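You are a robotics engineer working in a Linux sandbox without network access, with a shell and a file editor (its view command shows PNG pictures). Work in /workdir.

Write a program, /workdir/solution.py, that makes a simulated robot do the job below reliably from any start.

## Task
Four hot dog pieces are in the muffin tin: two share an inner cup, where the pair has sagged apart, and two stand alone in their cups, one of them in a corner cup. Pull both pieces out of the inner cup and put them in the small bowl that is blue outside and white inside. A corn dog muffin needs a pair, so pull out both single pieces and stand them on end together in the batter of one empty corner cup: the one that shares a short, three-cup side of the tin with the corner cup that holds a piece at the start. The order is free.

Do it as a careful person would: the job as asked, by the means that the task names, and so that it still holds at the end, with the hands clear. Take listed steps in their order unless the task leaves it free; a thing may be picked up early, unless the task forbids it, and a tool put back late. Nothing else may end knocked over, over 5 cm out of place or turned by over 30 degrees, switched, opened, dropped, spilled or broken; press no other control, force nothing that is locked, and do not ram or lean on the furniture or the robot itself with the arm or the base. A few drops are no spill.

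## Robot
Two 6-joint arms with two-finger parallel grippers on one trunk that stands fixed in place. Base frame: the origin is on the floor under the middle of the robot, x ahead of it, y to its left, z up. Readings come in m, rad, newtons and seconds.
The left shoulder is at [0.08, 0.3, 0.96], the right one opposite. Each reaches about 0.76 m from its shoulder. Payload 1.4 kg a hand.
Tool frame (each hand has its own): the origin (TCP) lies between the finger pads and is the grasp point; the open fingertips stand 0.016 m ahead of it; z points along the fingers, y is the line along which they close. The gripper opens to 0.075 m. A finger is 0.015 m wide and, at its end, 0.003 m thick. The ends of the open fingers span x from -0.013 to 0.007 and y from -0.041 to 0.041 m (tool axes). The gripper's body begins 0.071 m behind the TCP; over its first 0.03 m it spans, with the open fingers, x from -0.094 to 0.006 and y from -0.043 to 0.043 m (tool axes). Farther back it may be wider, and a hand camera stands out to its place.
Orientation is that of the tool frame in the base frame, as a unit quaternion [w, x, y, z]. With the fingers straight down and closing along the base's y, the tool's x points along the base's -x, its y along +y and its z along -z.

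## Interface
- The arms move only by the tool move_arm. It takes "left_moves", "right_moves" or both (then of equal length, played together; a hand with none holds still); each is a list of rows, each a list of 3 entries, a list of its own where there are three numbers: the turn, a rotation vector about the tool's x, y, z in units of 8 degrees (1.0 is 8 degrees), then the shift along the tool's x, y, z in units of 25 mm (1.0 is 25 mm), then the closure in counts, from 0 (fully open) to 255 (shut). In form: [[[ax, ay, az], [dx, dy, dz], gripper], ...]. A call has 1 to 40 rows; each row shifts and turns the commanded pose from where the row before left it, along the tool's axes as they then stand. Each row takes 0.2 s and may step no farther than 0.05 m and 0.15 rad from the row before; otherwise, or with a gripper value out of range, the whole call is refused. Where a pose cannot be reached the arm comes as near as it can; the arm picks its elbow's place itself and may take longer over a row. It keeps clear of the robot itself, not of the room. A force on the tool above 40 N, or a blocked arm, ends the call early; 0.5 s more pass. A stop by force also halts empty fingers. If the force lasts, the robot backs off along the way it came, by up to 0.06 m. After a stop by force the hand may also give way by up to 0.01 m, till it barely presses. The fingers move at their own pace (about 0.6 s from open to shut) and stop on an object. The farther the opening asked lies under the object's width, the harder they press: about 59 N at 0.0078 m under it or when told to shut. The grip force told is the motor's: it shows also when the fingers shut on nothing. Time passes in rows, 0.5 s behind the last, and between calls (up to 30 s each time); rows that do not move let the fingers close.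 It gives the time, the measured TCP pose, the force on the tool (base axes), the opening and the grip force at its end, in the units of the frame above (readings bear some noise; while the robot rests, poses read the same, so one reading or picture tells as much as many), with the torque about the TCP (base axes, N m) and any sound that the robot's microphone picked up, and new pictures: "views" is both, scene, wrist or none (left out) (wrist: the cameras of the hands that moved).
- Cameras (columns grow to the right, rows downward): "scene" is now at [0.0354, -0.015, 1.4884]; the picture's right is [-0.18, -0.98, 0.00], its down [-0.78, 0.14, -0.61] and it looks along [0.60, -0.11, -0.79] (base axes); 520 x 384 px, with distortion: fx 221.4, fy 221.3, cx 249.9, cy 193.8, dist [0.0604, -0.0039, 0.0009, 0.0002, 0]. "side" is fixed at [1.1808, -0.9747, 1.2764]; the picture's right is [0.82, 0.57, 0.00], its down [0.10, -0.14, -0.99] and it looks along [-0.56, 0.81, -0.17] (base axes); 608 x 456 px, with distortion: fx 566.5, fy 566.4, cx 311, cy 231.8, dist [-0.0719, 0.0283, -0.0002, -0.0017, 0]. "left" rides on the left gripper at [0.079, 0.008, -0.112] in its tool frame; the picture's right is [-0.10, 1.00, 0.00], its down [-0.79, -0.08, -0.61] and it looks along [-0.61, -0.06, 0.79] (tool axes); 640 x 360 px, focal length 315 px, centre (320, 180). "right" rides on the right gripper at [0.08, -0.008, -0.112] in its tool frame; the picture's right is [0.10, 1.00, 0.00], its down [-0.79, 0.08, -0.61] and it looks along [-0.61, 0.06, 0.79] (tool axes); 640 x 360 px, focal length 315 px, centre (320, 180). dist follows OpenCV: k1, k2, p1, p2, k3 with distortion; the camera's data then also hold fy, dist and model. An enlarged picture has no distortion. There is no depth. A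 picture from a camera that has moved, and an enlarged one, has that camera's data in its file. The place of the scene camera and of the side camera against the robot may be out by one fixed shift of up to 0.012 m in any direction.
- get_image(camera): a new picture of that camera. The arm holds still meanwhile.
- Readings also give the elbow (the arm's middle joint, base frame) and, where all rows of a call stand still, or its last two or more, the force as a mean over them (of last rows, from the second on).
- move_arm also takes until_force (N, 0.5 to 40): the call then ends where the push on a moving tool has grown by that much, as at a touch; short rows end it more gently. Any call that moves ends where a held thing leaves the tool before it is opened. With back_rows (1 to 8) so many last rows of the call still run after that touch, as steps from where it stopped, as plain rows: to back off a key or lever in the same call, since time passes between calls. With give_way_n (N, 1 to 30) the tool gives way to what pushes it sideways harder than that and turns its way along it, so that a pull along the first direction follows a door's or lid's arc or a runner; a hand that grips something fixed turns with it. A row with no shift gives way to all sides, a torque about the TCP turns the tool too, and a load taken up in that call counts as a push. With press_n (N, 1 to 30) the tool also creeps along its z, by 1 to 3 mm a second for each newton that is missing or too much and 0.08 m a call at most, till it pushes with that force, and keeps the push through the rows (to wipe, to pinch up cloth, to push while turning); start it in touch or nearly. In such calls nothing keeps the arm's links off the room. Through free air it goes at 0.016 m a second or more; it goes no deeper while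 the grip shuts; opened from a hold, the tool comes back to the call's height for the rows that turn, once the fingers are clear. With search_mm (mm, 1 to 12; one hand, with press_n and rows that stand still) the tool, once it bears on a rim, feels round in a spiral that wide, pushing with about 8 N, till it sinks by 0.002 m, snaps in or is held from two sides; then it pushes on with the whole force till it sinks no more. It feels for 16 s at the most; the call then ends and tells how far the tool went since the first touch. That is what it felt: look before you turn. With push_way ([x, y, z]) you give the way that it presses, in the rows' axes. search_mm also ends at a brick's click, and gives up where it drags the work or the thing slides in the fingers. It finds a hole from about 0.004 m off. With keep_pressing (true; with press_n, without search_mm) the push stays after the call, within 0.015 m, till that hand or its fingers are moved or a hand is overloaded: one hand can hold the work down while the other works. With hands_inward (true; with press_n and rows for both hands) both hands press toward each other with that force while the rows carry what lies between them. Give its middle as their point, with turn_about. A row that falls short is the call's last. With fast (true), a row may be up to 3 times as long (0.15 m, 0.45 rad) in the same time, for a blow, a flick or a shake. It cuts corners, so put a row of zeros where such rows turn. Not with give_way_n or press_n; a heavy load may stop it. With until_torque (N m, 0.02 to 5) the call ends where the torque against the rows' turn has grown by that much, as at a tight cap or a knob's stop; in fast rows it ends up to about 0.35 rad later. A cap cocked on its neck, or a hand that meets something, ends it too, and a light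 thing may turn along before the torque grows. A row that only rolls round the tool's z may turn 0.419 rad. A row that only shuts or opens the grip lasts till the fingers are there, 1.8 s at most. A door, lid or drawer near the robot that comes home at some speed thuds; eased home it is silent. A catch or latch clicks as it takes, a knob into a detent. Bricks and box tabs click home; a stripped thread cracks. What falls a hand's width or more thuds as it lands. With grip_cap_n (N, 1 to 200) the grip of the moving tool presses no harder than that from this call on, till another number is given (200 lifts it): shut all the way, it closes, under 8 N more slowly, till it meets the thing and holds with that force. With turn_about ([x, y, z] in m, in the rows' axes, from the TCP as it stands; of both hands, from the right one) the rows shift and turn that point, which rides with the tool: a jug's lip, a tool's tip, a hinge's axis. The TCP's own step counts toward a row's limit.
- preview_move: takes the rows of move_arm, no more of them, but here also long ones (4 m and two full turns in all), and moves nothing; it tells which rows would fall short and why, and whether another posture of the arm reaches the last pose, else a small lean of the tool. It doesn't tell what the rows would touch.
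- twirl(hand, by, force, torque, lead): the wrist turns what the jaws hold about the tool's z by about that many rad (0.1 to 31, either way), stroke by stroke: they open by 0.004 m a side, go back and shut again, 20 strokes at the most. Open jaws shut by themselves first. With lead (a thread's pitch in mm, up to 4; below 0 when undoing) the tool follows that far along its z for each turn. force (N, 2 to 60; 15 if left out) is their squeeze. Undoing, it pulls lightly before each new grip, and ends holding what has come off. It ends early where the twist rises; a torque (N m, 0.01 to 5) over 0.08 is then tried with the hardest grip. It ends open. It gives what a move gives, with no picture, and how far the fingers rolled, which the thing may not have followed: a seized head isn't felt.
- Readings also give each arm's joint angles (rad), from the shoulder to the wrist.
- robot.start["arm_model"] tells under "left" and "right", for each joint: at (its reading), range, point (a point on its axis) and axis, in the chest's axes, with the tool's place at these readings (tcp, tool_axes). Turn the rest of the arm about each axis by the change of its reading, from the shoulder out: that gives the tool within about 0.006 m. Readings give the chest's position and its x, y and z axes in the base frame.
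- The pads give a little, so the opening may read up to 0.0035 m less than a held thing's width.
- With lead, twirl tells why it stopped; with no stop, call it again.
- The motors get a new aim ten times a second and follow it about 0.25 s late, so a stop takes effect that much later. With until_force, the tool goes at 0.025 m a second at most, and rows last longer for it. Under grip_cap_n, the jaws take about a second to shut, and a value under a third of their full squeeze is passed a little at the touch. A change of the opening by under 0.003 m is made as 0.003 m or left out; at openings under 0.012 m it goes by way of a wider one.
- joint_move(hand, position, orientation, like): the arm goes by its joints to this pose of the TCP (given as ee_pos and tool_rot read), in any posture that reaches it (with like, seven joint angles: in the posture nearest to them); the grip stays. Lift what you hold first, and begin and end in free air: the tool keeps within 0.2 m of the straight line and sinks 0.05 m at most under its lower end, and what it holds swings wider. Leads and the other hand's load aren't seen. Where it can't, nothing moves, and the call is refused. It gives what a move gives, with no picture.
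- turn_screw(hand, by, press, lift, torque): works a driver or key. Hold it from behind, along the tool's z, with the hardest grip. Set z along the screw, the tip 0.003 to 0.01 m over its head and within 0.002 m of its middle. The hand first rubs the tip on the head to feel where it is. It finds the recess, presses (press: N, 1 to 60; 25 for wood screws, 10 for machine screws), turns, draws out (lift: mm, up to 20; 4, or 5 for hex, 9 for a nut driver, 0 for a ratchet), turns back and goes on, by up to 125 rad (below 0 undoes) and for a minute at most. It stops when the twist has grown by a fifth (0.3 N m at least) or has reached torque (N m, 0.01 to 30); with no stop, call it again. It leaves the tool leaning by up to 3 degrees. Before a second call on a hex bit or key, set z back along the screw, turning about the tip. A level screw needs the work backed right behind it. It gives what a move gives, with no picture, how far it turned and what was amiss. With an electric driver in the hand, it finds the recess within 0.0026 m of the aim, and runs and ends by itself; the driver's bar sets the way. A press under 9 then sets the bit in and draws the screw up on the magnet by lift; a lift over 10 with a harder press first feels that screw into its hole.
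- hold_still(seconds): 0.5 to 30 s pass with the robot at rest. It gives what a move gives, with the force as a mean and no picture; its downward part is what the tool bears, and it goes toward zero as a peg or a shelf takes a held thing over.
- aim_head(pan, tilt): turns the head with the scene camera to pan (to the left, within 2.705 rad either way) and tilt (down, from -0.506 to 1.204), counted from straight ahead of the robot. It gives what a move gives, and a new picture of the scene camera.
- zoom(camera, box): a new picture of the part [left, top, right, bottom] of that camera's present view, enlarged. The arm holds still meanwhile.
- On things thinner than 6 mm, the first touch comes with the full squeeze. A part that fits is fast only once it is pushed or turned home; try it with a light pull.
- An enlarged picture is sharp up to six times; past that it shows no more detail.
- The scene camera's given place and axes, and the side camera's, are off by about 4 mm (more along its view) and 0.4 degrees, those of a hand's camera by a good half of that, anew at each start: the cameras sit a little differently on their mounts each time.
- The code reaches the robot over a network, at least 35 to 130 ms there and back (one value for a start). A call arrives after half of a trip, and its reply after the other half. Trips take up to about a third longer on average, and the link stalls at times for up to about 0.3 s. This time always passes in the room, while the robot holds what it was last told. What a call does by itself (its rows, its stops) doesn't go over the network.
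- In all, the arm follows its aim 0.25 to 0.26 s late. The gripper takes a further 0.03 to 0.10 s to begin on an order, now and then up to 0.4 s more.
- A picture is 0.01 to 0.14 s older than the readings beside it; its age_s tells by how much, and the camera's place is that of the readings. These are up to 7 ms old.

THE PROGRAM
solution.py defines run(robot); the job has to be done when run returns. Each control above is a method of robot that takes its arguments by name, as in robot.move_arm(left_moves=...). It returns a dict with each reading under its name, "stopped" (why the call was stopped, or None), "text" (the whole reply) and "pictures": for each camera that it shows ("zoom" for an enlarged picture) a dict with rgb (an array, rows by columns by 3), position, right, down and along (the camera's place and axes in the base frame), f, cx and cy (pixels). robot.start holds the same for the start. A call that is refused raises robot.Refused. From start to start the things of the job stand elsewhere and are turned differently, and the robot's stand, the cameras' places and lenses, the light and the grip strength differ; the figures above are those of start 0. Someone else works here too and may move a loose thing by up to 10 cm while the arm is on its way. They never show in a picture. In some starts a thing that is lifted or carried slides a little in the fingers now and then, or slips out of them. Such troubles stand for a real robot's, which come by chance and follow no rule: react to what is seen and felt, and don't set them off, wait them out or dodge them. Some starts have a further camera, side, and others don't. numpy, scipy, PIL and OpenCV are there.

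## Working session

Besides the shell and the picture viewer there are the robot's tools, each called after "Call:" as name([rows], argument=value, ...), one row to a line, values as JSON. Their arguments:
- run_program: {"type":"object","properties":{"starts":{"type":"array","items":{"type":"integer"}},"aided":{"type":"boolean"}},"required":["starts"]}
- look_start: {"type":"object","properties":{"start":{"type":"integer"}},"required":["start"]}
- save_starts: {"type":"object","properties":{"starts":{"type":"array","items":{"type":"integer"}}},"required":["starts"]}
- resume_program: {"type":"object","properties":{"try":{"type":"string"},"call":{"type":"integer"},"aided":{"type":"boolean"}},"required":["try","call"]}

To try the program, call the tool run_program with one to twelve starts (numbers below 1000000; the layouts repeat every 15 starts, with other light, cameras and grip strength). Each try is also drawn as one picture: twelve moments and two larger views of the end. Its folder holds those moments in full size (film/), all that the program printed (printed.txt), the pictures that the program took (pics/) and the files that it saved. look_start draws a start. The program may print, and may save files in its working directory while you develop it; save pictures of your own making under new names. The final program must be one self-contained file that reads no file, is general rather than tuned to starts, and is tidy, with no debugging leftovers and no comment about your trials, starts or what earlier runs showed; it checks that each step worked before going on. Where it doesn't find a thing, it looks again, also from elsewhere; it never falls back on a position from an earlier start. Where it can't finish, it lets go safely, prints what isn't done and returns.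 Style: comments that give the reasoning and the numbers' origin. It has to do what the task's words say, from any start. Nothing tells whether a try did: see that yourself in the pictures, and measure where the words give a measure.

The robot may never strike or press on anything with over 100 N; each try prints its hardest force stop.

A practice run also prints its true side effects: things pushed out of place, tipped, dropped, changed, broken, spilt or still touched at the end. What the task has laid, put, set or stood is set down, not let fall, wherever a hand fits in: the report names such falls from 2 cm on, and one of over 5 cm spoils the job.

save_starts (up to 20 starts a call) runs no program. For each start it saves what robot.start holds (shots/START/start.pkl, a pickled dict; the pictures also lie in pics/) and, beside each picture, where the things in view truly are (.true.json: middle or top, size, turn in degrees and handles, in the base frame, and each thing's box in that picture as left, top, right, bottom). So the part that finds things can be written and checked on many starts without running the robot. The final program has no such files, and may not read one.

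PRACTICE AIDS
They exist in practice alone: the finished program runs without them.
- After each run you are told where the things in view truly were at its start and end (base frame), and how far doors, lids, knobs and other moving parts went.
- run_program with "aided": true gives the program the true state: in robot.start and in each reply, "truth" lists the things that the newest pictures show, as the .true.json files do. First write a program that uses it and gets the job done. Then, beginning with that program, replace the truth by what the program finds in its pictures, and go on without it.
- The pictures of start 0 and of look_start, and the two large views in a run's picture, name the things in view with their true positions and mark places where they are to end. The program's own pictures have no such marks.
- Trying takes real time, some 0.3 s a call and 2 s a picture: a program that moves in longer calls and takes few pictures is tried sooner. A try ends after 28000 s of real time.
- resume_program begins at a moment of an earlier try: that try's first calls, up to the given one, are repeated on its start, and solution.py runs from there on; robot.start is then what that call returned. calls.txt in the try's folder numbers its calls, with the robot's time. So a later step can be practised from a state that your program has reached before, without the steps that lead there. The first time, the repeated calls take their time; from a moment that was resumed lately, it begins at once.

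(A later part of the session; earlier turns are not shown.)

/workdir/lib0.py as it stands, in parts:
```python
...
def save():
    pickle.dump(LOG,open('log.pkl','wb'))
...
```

View /workdir/my/m1076.png

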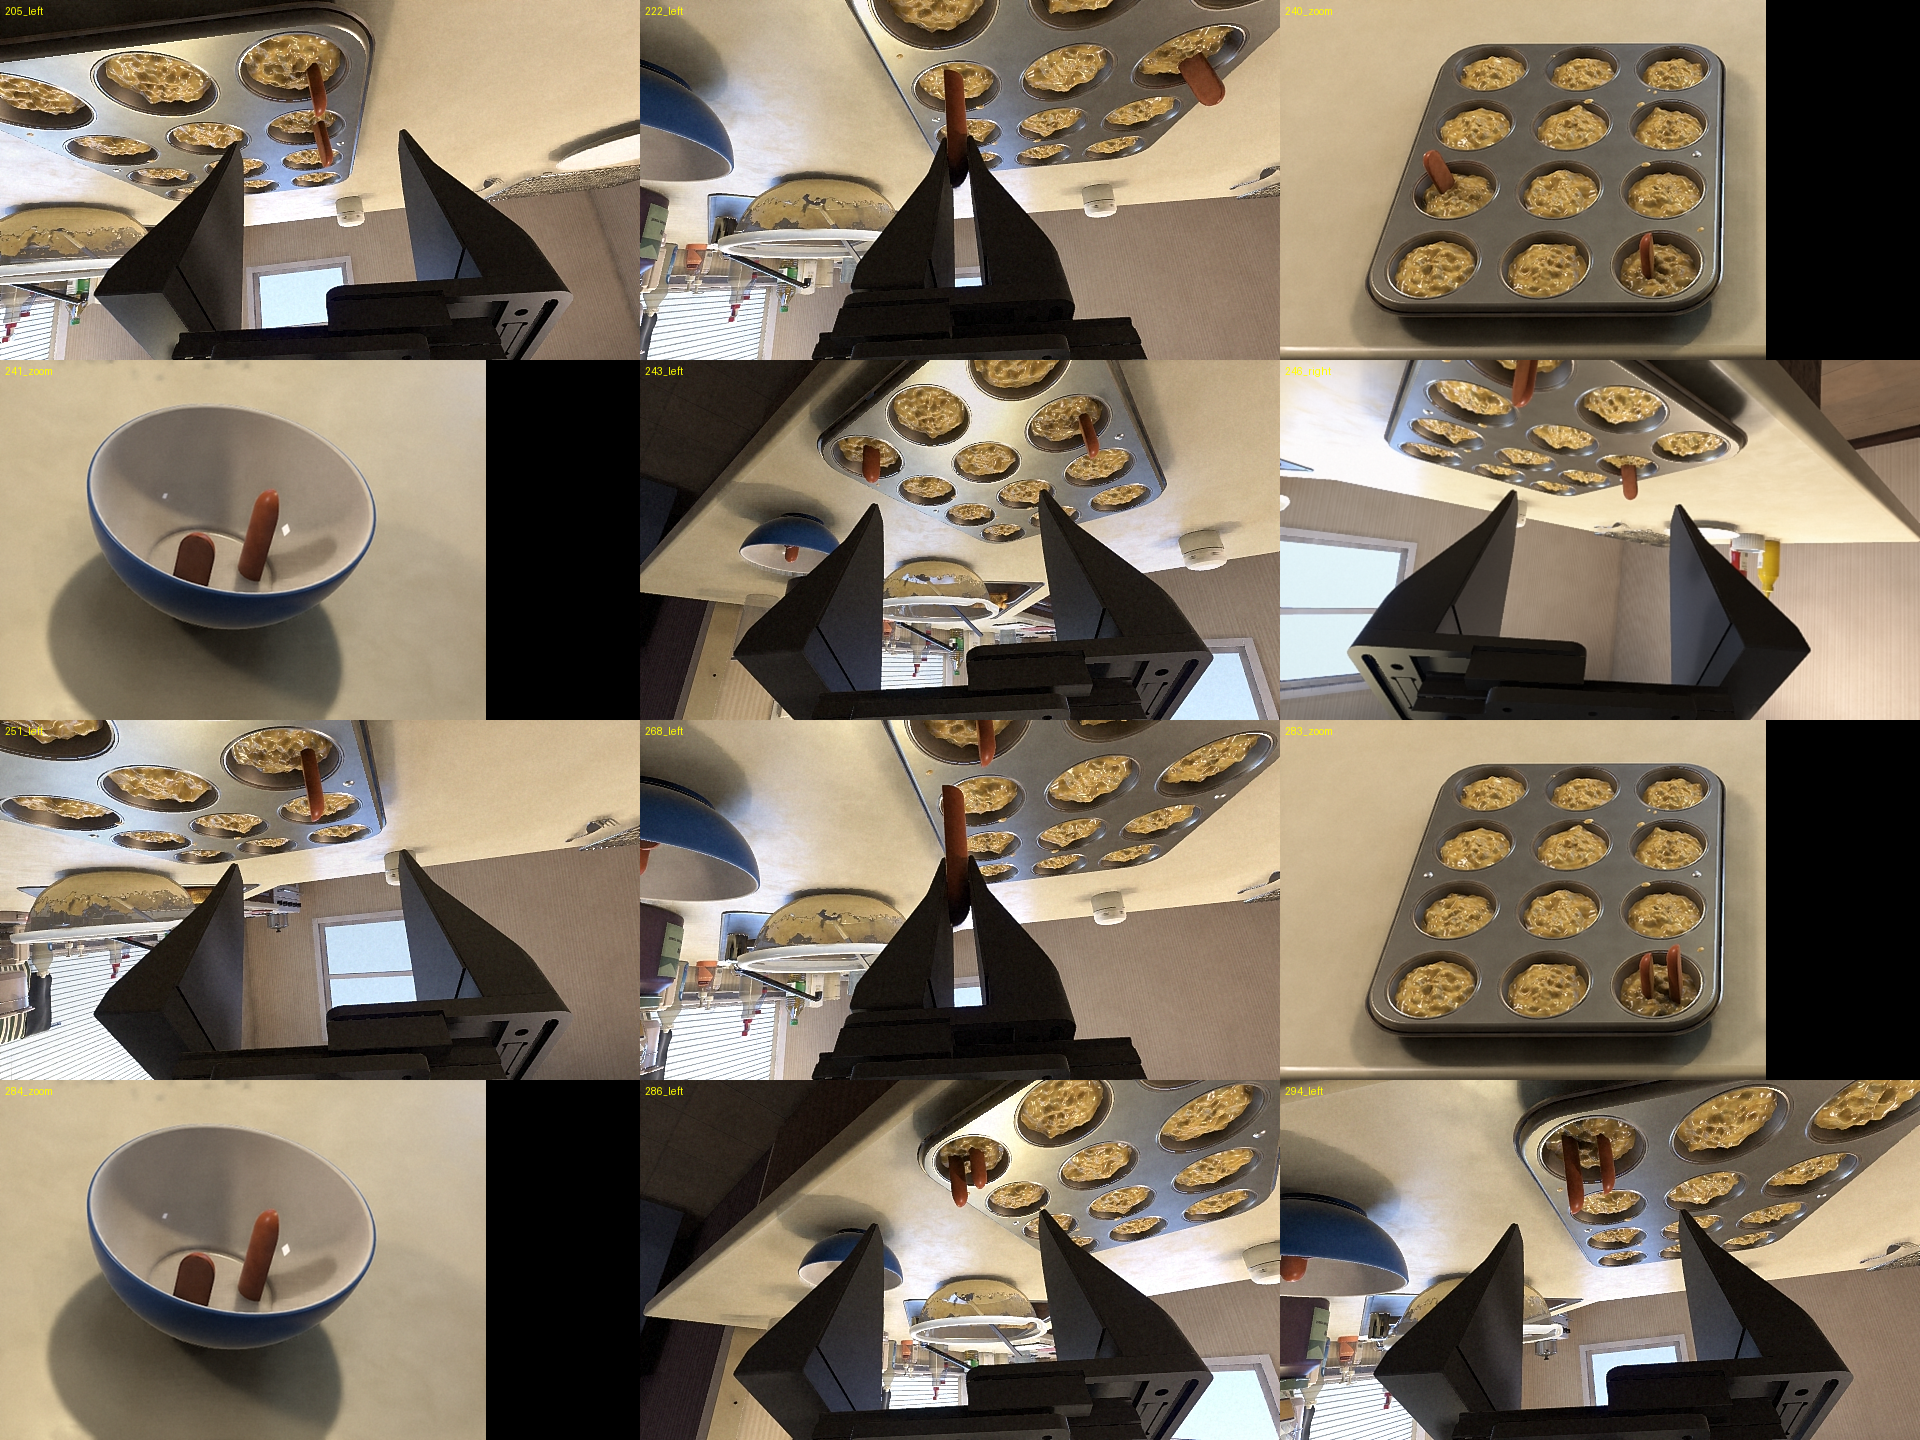

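```bash
cd /workdir && grep -n "left the tool\|Setback\|class Setback\|def move\|def step\|stopped" solution.py | head -40; wc -l solution.py
```

```text
45:class Setback(Exception):
751:            raise Setback(f"the {self.side} arm refused a move: {refusal}") from None
754:        if reply["stopped"] or any("out of reach" in key for key in reply):
756:            raise Setback(reply["stopped"] or f"a pose is out of the {self.side} arm's reach")
796:    def move(self, *poses, step=0.03):
833:        with suppress(Setback):
866:                raise Setback("the fingers get no gentle hold")
869:        raise Setback("the fingers met nothing")
1224:            raise Setback(f"no enlarged picture: {refusal}") from None
1246:            raise Setback("the muffin tin is not to be seen")
1272:        raise Setback("the blue bowl is not to be seen")
1309:            raise Setback("the hands' cameras make out neither the tin nor the bowl")
1330:            raise Setback("a pair and two single pieces, one in a corner cup, are not what is seen")
1388:                raise Setback(f"the {name} is not to be seen")
1408:                raise Setback("the tin is not where it was")
1417:            raise Setback(f"the {name} is not where it was")
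1441:            raise Setback("the tin is not where it was")
1457:            raise Setback("the bowl is not where it was" if moved else "the hand's camera does not make out the bowl")
1465:            raise Setback(f"the {name} is not in the fingers")
1474:            raise Setback(f"the {hand.side} hand finds no place for the {name}")
1484:            raise Setback(f"the {name} has slipped out of the fingers")
1488:        except Setback:
1515:            raise Setback("neither hand gets round both single pieces")
1557:    def step(self):
1573:            raise Setback("no hand can take the " + " or the ".join(self.todo()))
1587:            with suppress(Setback):
1602:        with suppress(Setback):
1608:            except Setback as setback:
1609:                print("Setback:", setback)
1615:            with suppress(Setback):
1618:            with suppress(Setback):
1634 solution.py
```

```bash
cd /workdir && python3 - <<'E'
from PIL import Image, ImageDraw
d='runs/046_start1076/pics/'
fs=['014_zoom','028_left','047_left','063_zoom','064_zoom','076_right','094_right','106_zoom','107_zoom','119_left','139_left','152_zoom','153_zoom','164_right','179_right','192_zoom','193_zoom','205_left']
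W,H=533,300
o=Image.new('RGB',(W*3,H*6))
for i,f in enumerate(fs):
    im=Image.open(d+f+'.png').convert('RGB'); im.thumbnail((W,H))
    ImageDraw.Draw(im).text((5,5),f,fill=(255,255,0))
    o.paste(im,((i%3)*W,(i//3)*H))
o.save('my/m1076b.png')
E
sed -n 1400,1634p solution.py
```

```text
        hand.rest(1)
        return hand.view()

    def approach(self, grasp):
        hand = grasp.hand
        view = self.hover(hand, grasp.p, grasp.R, 0.05, max(grasp.p[2], TIN_TOP + 0.02) + 0.065)
        if not hand.register(view, self.counter.tin, NEXT_FIT, 0.45):
            if self.counter.tin.outside(grasp.p) < 0:
                raise Setback("the tin is not where it was")
            hand.register(view, self.counter.bowl, BOWL_FIT, 0.6)
        return view

    def pick(self, name, grasp, cup):
        piece, hand, R = self.pieces[name], grasp.hand, grasp.R
        views = [self.approach(grasp), self.views[name]]
        seen, match, _ = fit_piece(piece, views, self.counter, CLOSE, self.others(name))
        if match < 0.5 or size(seen.middle - piece.middle) > 0.008:
            raise Setback(f"the {name} is not where it was")
        depth = (piece.top - grasp.piece.at(grasp.from_top)) @ piece.up
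        p = grasp.p + (seen.at(depth) - piece.at(depth)) * [1, 1, 0]
        hand.jaws(grasp.opening)
        if piece.lean < SLANTED and grasp.opening > 0.055:
            # Wide-open tips sweep over the cup's rim as they close, so they go the last bit down only when inside it.
            hand.lower(p + 0.003 * UP, R)
            hand.narrow(0.026)
            hand.creep(p, R)
        else:
            hand.lower(p - 0.0015 * UP * (piece.lean > LYING), R)   # a lying piece is too thin to stop short of
        self.made.append((name, grasp))
        hand.pinch(grasp.across)
        grasp.across = hand.width > 0.013
        grasp.p = grasp.p + (hand.p - p) * UP
        self.load = name, grasp, grasp.held(), cup
        hand.rise()

    def over_cup(self, hand, p, R):
        """The hand's view from over a cup, tilted by 55 degrees at most: beyond that it looks out over the tin."""
        excess = max(np.arccos(-R[2, 2]) - np.radians(55), 0)
        view = self.hover(hand, p, R @ turn(excess * CLOSING), 0.01, HOVER)
        if not hand.register(view, self.counter.tin, NEXT_FIT, 0.45):
            self.locate_both()
            raise Setback("the tin is not where it was")
        return view

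    def over_bowl(self, hand, p, R):
        """The hand's view from over the bowl, once it is sure that the bowl is still there.

        Only the far half of the rim shows from here, and a bowl that has been moved can still match most of that, so
        the fit has to be about as good as the best of a wide search. But glare can wash out the white rim. If the head
        then finds the bowl unmoved, a poorer fit will do, and after a second time the hand's last correction.
        """
        bowl, view = self.counter.bowl, self.hover(hand, p, R, 0.03, HOVER)
        least = 0.45 if self.false_alarms else max(0.6, fit_rims(view, bowl, hand.p, MOVED_BOWL_FIT)[1] - 0.05)
        if not hand.register(view, bowl, BOWL_FIT, least) and self.false_alarms < 2:
            self.locate_both()
            moved = size(self.counter.bowl.centre - bowl.centre) > 0.01
            self.false_alarms = 0 if moved else self.false_alarms + 1
            raise Setback("the bowl is not where it was" if moved else "the hand's camera does not make out the bowl")
        self.false_alarms = 0
        return view

    def put(self):
        name, grasp, held, target = self.load
        hand = grasp.hand
        if hand.squeeze < HELD / 2:
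            raise Setback(f"the {name} is not in the fingers")
        # The pose as corrected on the way can put a target at the limit of the reach beyond it.
        for cup in [target] + self.free_cups(name)[:4]:
            cost, p, R = self.placing(hand, name, held, cup)
            if np.isfinite(cost):
                break
            self.fell_short.append((hand, cup))
        else:
            self.put_back()
            raise Setback(f"the {hand.side} hand finds no place for the {name}")
        view = self.over_bowl(hand, p, R) if cup is None else self.over_cup(hand, p, R)
        # The same picture shows the whole piece, and so whether it has slid in the fingers.
        seen, match, _ = fit_piece(held.displaced(hand.R, hand.p), [view], self.counter, IN_HAND, self.others(name))
        if match > 0.5:
            held = seen.displaced(hand.R.T, -hand.R.T @ hand.p)
            cost, *pose = self.placing(hand, name, held, cup)
            if np.isfinite(cost):
                p, R = pose
        elif hand.squeeze < HELD / 2:
            raise Setback(f"the {name} has slipped out of the fingers")
        hand.move((np.r_[p[:2], HOVER], R))
        try:
            hand.lower(p, R)
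        except Setback:
            if hand.p[2] > p[2] + 0.012:    # lower down, it is the foot that has landed and slides in the light grip
                raise
        self.release(held, 0.015 if cup is None else 0.006)

    def release(self, held, slack):
        """Opens only by slack till the fingers are up, so that they push nothing beside the piece."""
        name, hand = self.load[0], self.load[1].hand
        placed = held.displaced(hand.R, hand.p)
        self.pieces[name] = Piece(placed.top, placed.up, placed.face, self.pieces[name].length)
        self.load = None
        hand.jaws(hand.width + slack)
        hand.rise()
        hand.jaws(OPEN)

    def put_back(self):
        _, grasp, held, _ = self.load
        grasp.hand.rise()
        grasp.hand.move((np.r_[grasp.p[:2], HOVER], grasp.R))
        grasp.hand.lower(grasp.p, grasp.R)
        self.release(held, 0.01)

    def press_together(self):
        """Closes the gap that the finger needed: shuts round both singles till they just touch."""
        self.presses += 1
        grasp = self.press_plan()
        if grasp is None:
            raise Setback("neither hand gets round both single pieces")
        hand = grasp.hand
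        self.approach(grasp)
        hand.jaws(grasp.opening)
        hand.lower(grasp.p, grasp.R)
        closing, pieces = hand.R[:, 1], [self.pieces[name] for name in self.singles]
        halves = [piece.half_width(closing) for piece in pieces]
        hand.narrow(2 * sum(halves) + 0.003)
        if hand.squeeze < HELD:
            hand.jaws(2 * sum(halves) - 0.001)
        hand.steady_squeeze()
        hand.jaws(hand.width + 0.012)
        # The next look starts from where they should now be: either side of the TCP, and righted.
        order = np.sign((pieces[0].top - pieces[1].top) @ closing)
        for name, piece, offset in zip(self.singles, pieces, (order * halves[1], -order * halves[0])):
            top = piece.top + closing * (offset - (piece.top - hand.p) @ closing)
            self.pieces[name] = Piece(top, piece.up - closing * (piece.up @ closing), piece.face, piece.length)
        hand.rise()
        hand.jaws(OPEN)

    # The course of the job

    def stands(self, name, lean=UPRIGHT):
        """Whether this is a single that stands in the goal cup, its foot well down in the batter.

        Once the two are pressed together they prop each other, and their merged outlines read up to 7 degrees too much.
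        """
        piece, most = self.pieces.get(name), lean + 0.12 * (self.presses > 0)
        return (piece and name in self.singles and self.cup_of(piece) == self.goal and piece.lean < most
                and piece.foot[2] < CUP_FLOOR + 0.012)

    def gap(self):
        """Between the singles, near their tops."""
        a, b = (self.pieces[name] for name in self.singles)
        between = (a.at(0.012) - b.at(0.012)) * [1, 1, 0]
        return size(between) - a.half_width(unit(between)) - b.half_width(unit(between))

    def todo(self):
        """The pieces still to be moved, one that is in the goal cup's way first."""
        names = [name for name in self.pieces if not self.stands(name)]
        return sorted(names, key=lambda name: self.cup_of(self.pieces[name]) != self.goal)

    def step(self):
        """Does the next thing that is missing; False if a fresh look shows nothing more to do."""
        if self.load:
            self.put()
            return True
        self.update()
        for name in self.todo():
            grasp, cup = self.plan(name)
            if grasp:
                self.pick(name, grasp, cup)
                self.put()
                return True
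        if all(self.stands(name, SLANTED) for name in self.singles) and self.gap() > TOGETHER and self.presses < 2:
            self.press_together()
            return True
        if self.todo():
            raise Setback("no hand can take the " + " or the ".join(self.todo()))
        return False

    def recover(self):
        """After a setback: feels whether the load is still held, lets go of anything else, and lifts both hands."""
        if self.load:
            name, grasp, held, _ = self.load
            if grasp.hand.steady_squeeze() < HELD / 2:
                self.pieces[name] = held.displaced(grasp.hand.R, grasp.hand.p)      # it will be sought under there
                self.load = None
        for hand in self.hands:
            empty = not self.load or hand is not self.load[1].hand
            if empty and hand.width < 0.024:
                hand.jaws(hand.width + 0.012)
            with suppress(Setback):
                hand.rise()
            if empty and hand.closure:
                hand.jaws(OPEN)

    def prepare(self):
        """The hands begin lower than the counter and close to its edge: back off, then up, then a first picture."""
        for hand in self.hands:
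            back = hand.p - [0.02, 0, 0]
            hand.move((back, hand.R), (np.r_[back[:2], max(back[2], WORKTOP + 0.08)], hand.R))
            self.park(hand)
            hand.view()

    def do(self):
        """True if the last look showed nothing more to do. Otherwise a held piece is put back and the arms park."""
        with suppress(Setback):
            self.prepare()
        for _ in range(MOST_STEPS):
            try:
                if not self.step():
                    return True
            except Setback as setback:
                print("Setback:", setback)
                self.recover()
                self.setbacks += 1
                if self.setbacks == MOST_SETBACKS:
                    break
        if self.load:
            with suppress(Setback):
                self.put_back()
        for hand in self.hands:
            with suppress(Setback):
                self.park(hand)
        return False

    def undone(self):
        if not self.pair:
            return ["the pieces were not found, and nothing was moved"]
        missing = [f"the {name} is not in the bowl" for name in self.pair if name not in self.in_bowl]
        missing += [f"the {name} does not stand in the corner cup" for name in self.singles if not self.stands(name)]
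        return missing or (["the single pieces stand apart"] if self.gap() > TOGETHER else [])


def run(robot):
    job = Job(robot)
    checked = job.do()
    missing = job.undone() or ([] if checked else ["the last look at the result"])
    print("Not done: " + "; ".join(missing) if missing else "Done.")
```

View /workdir/my/m1076b.png

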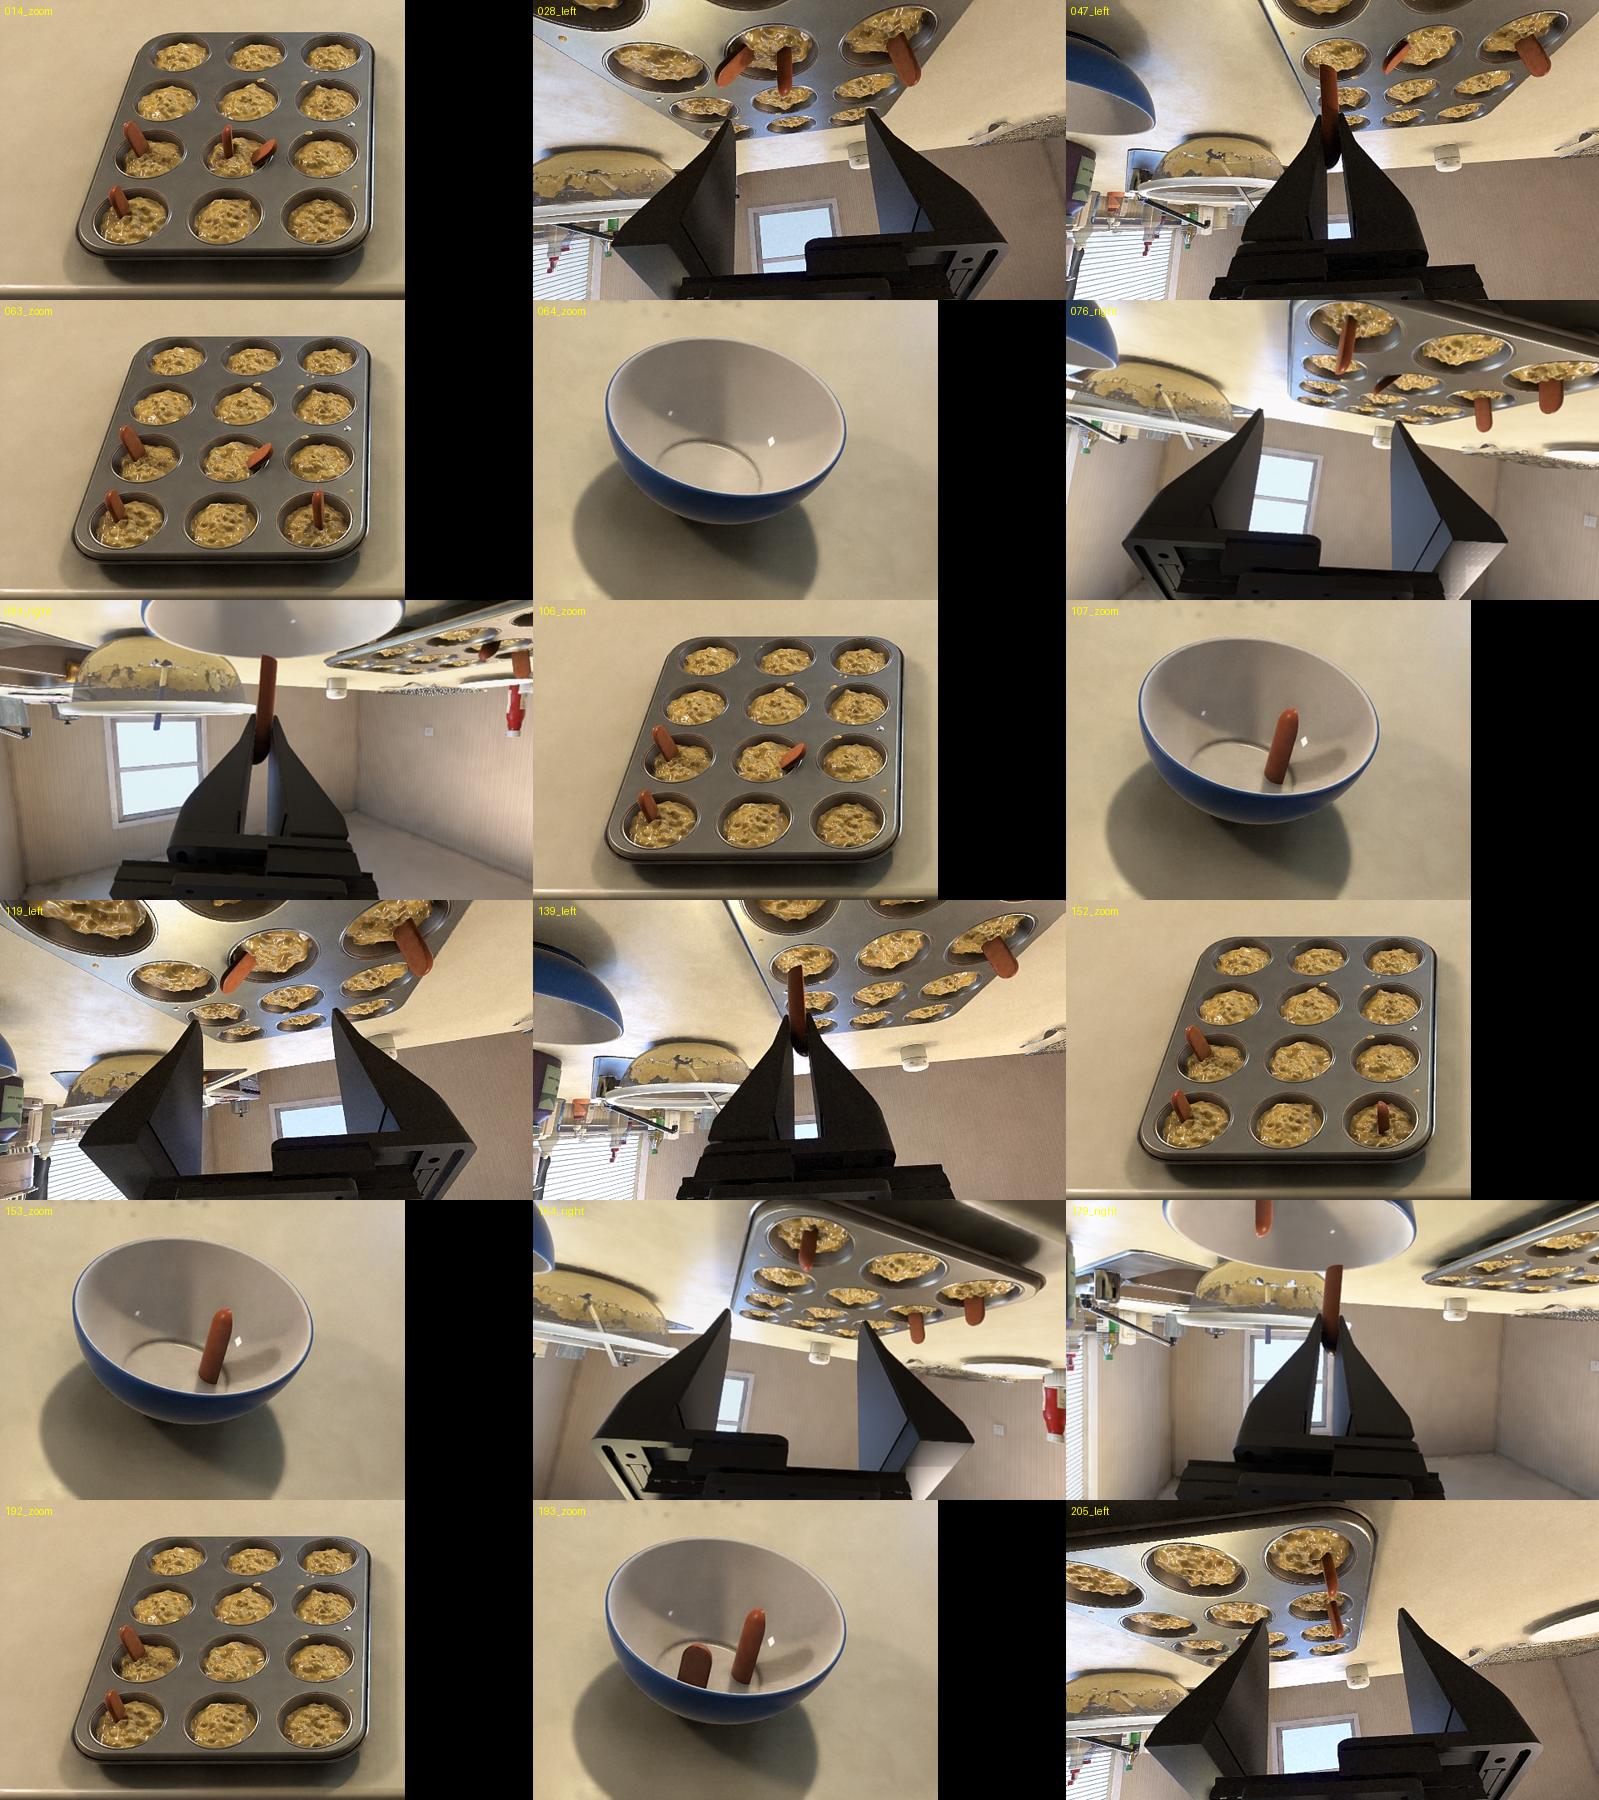

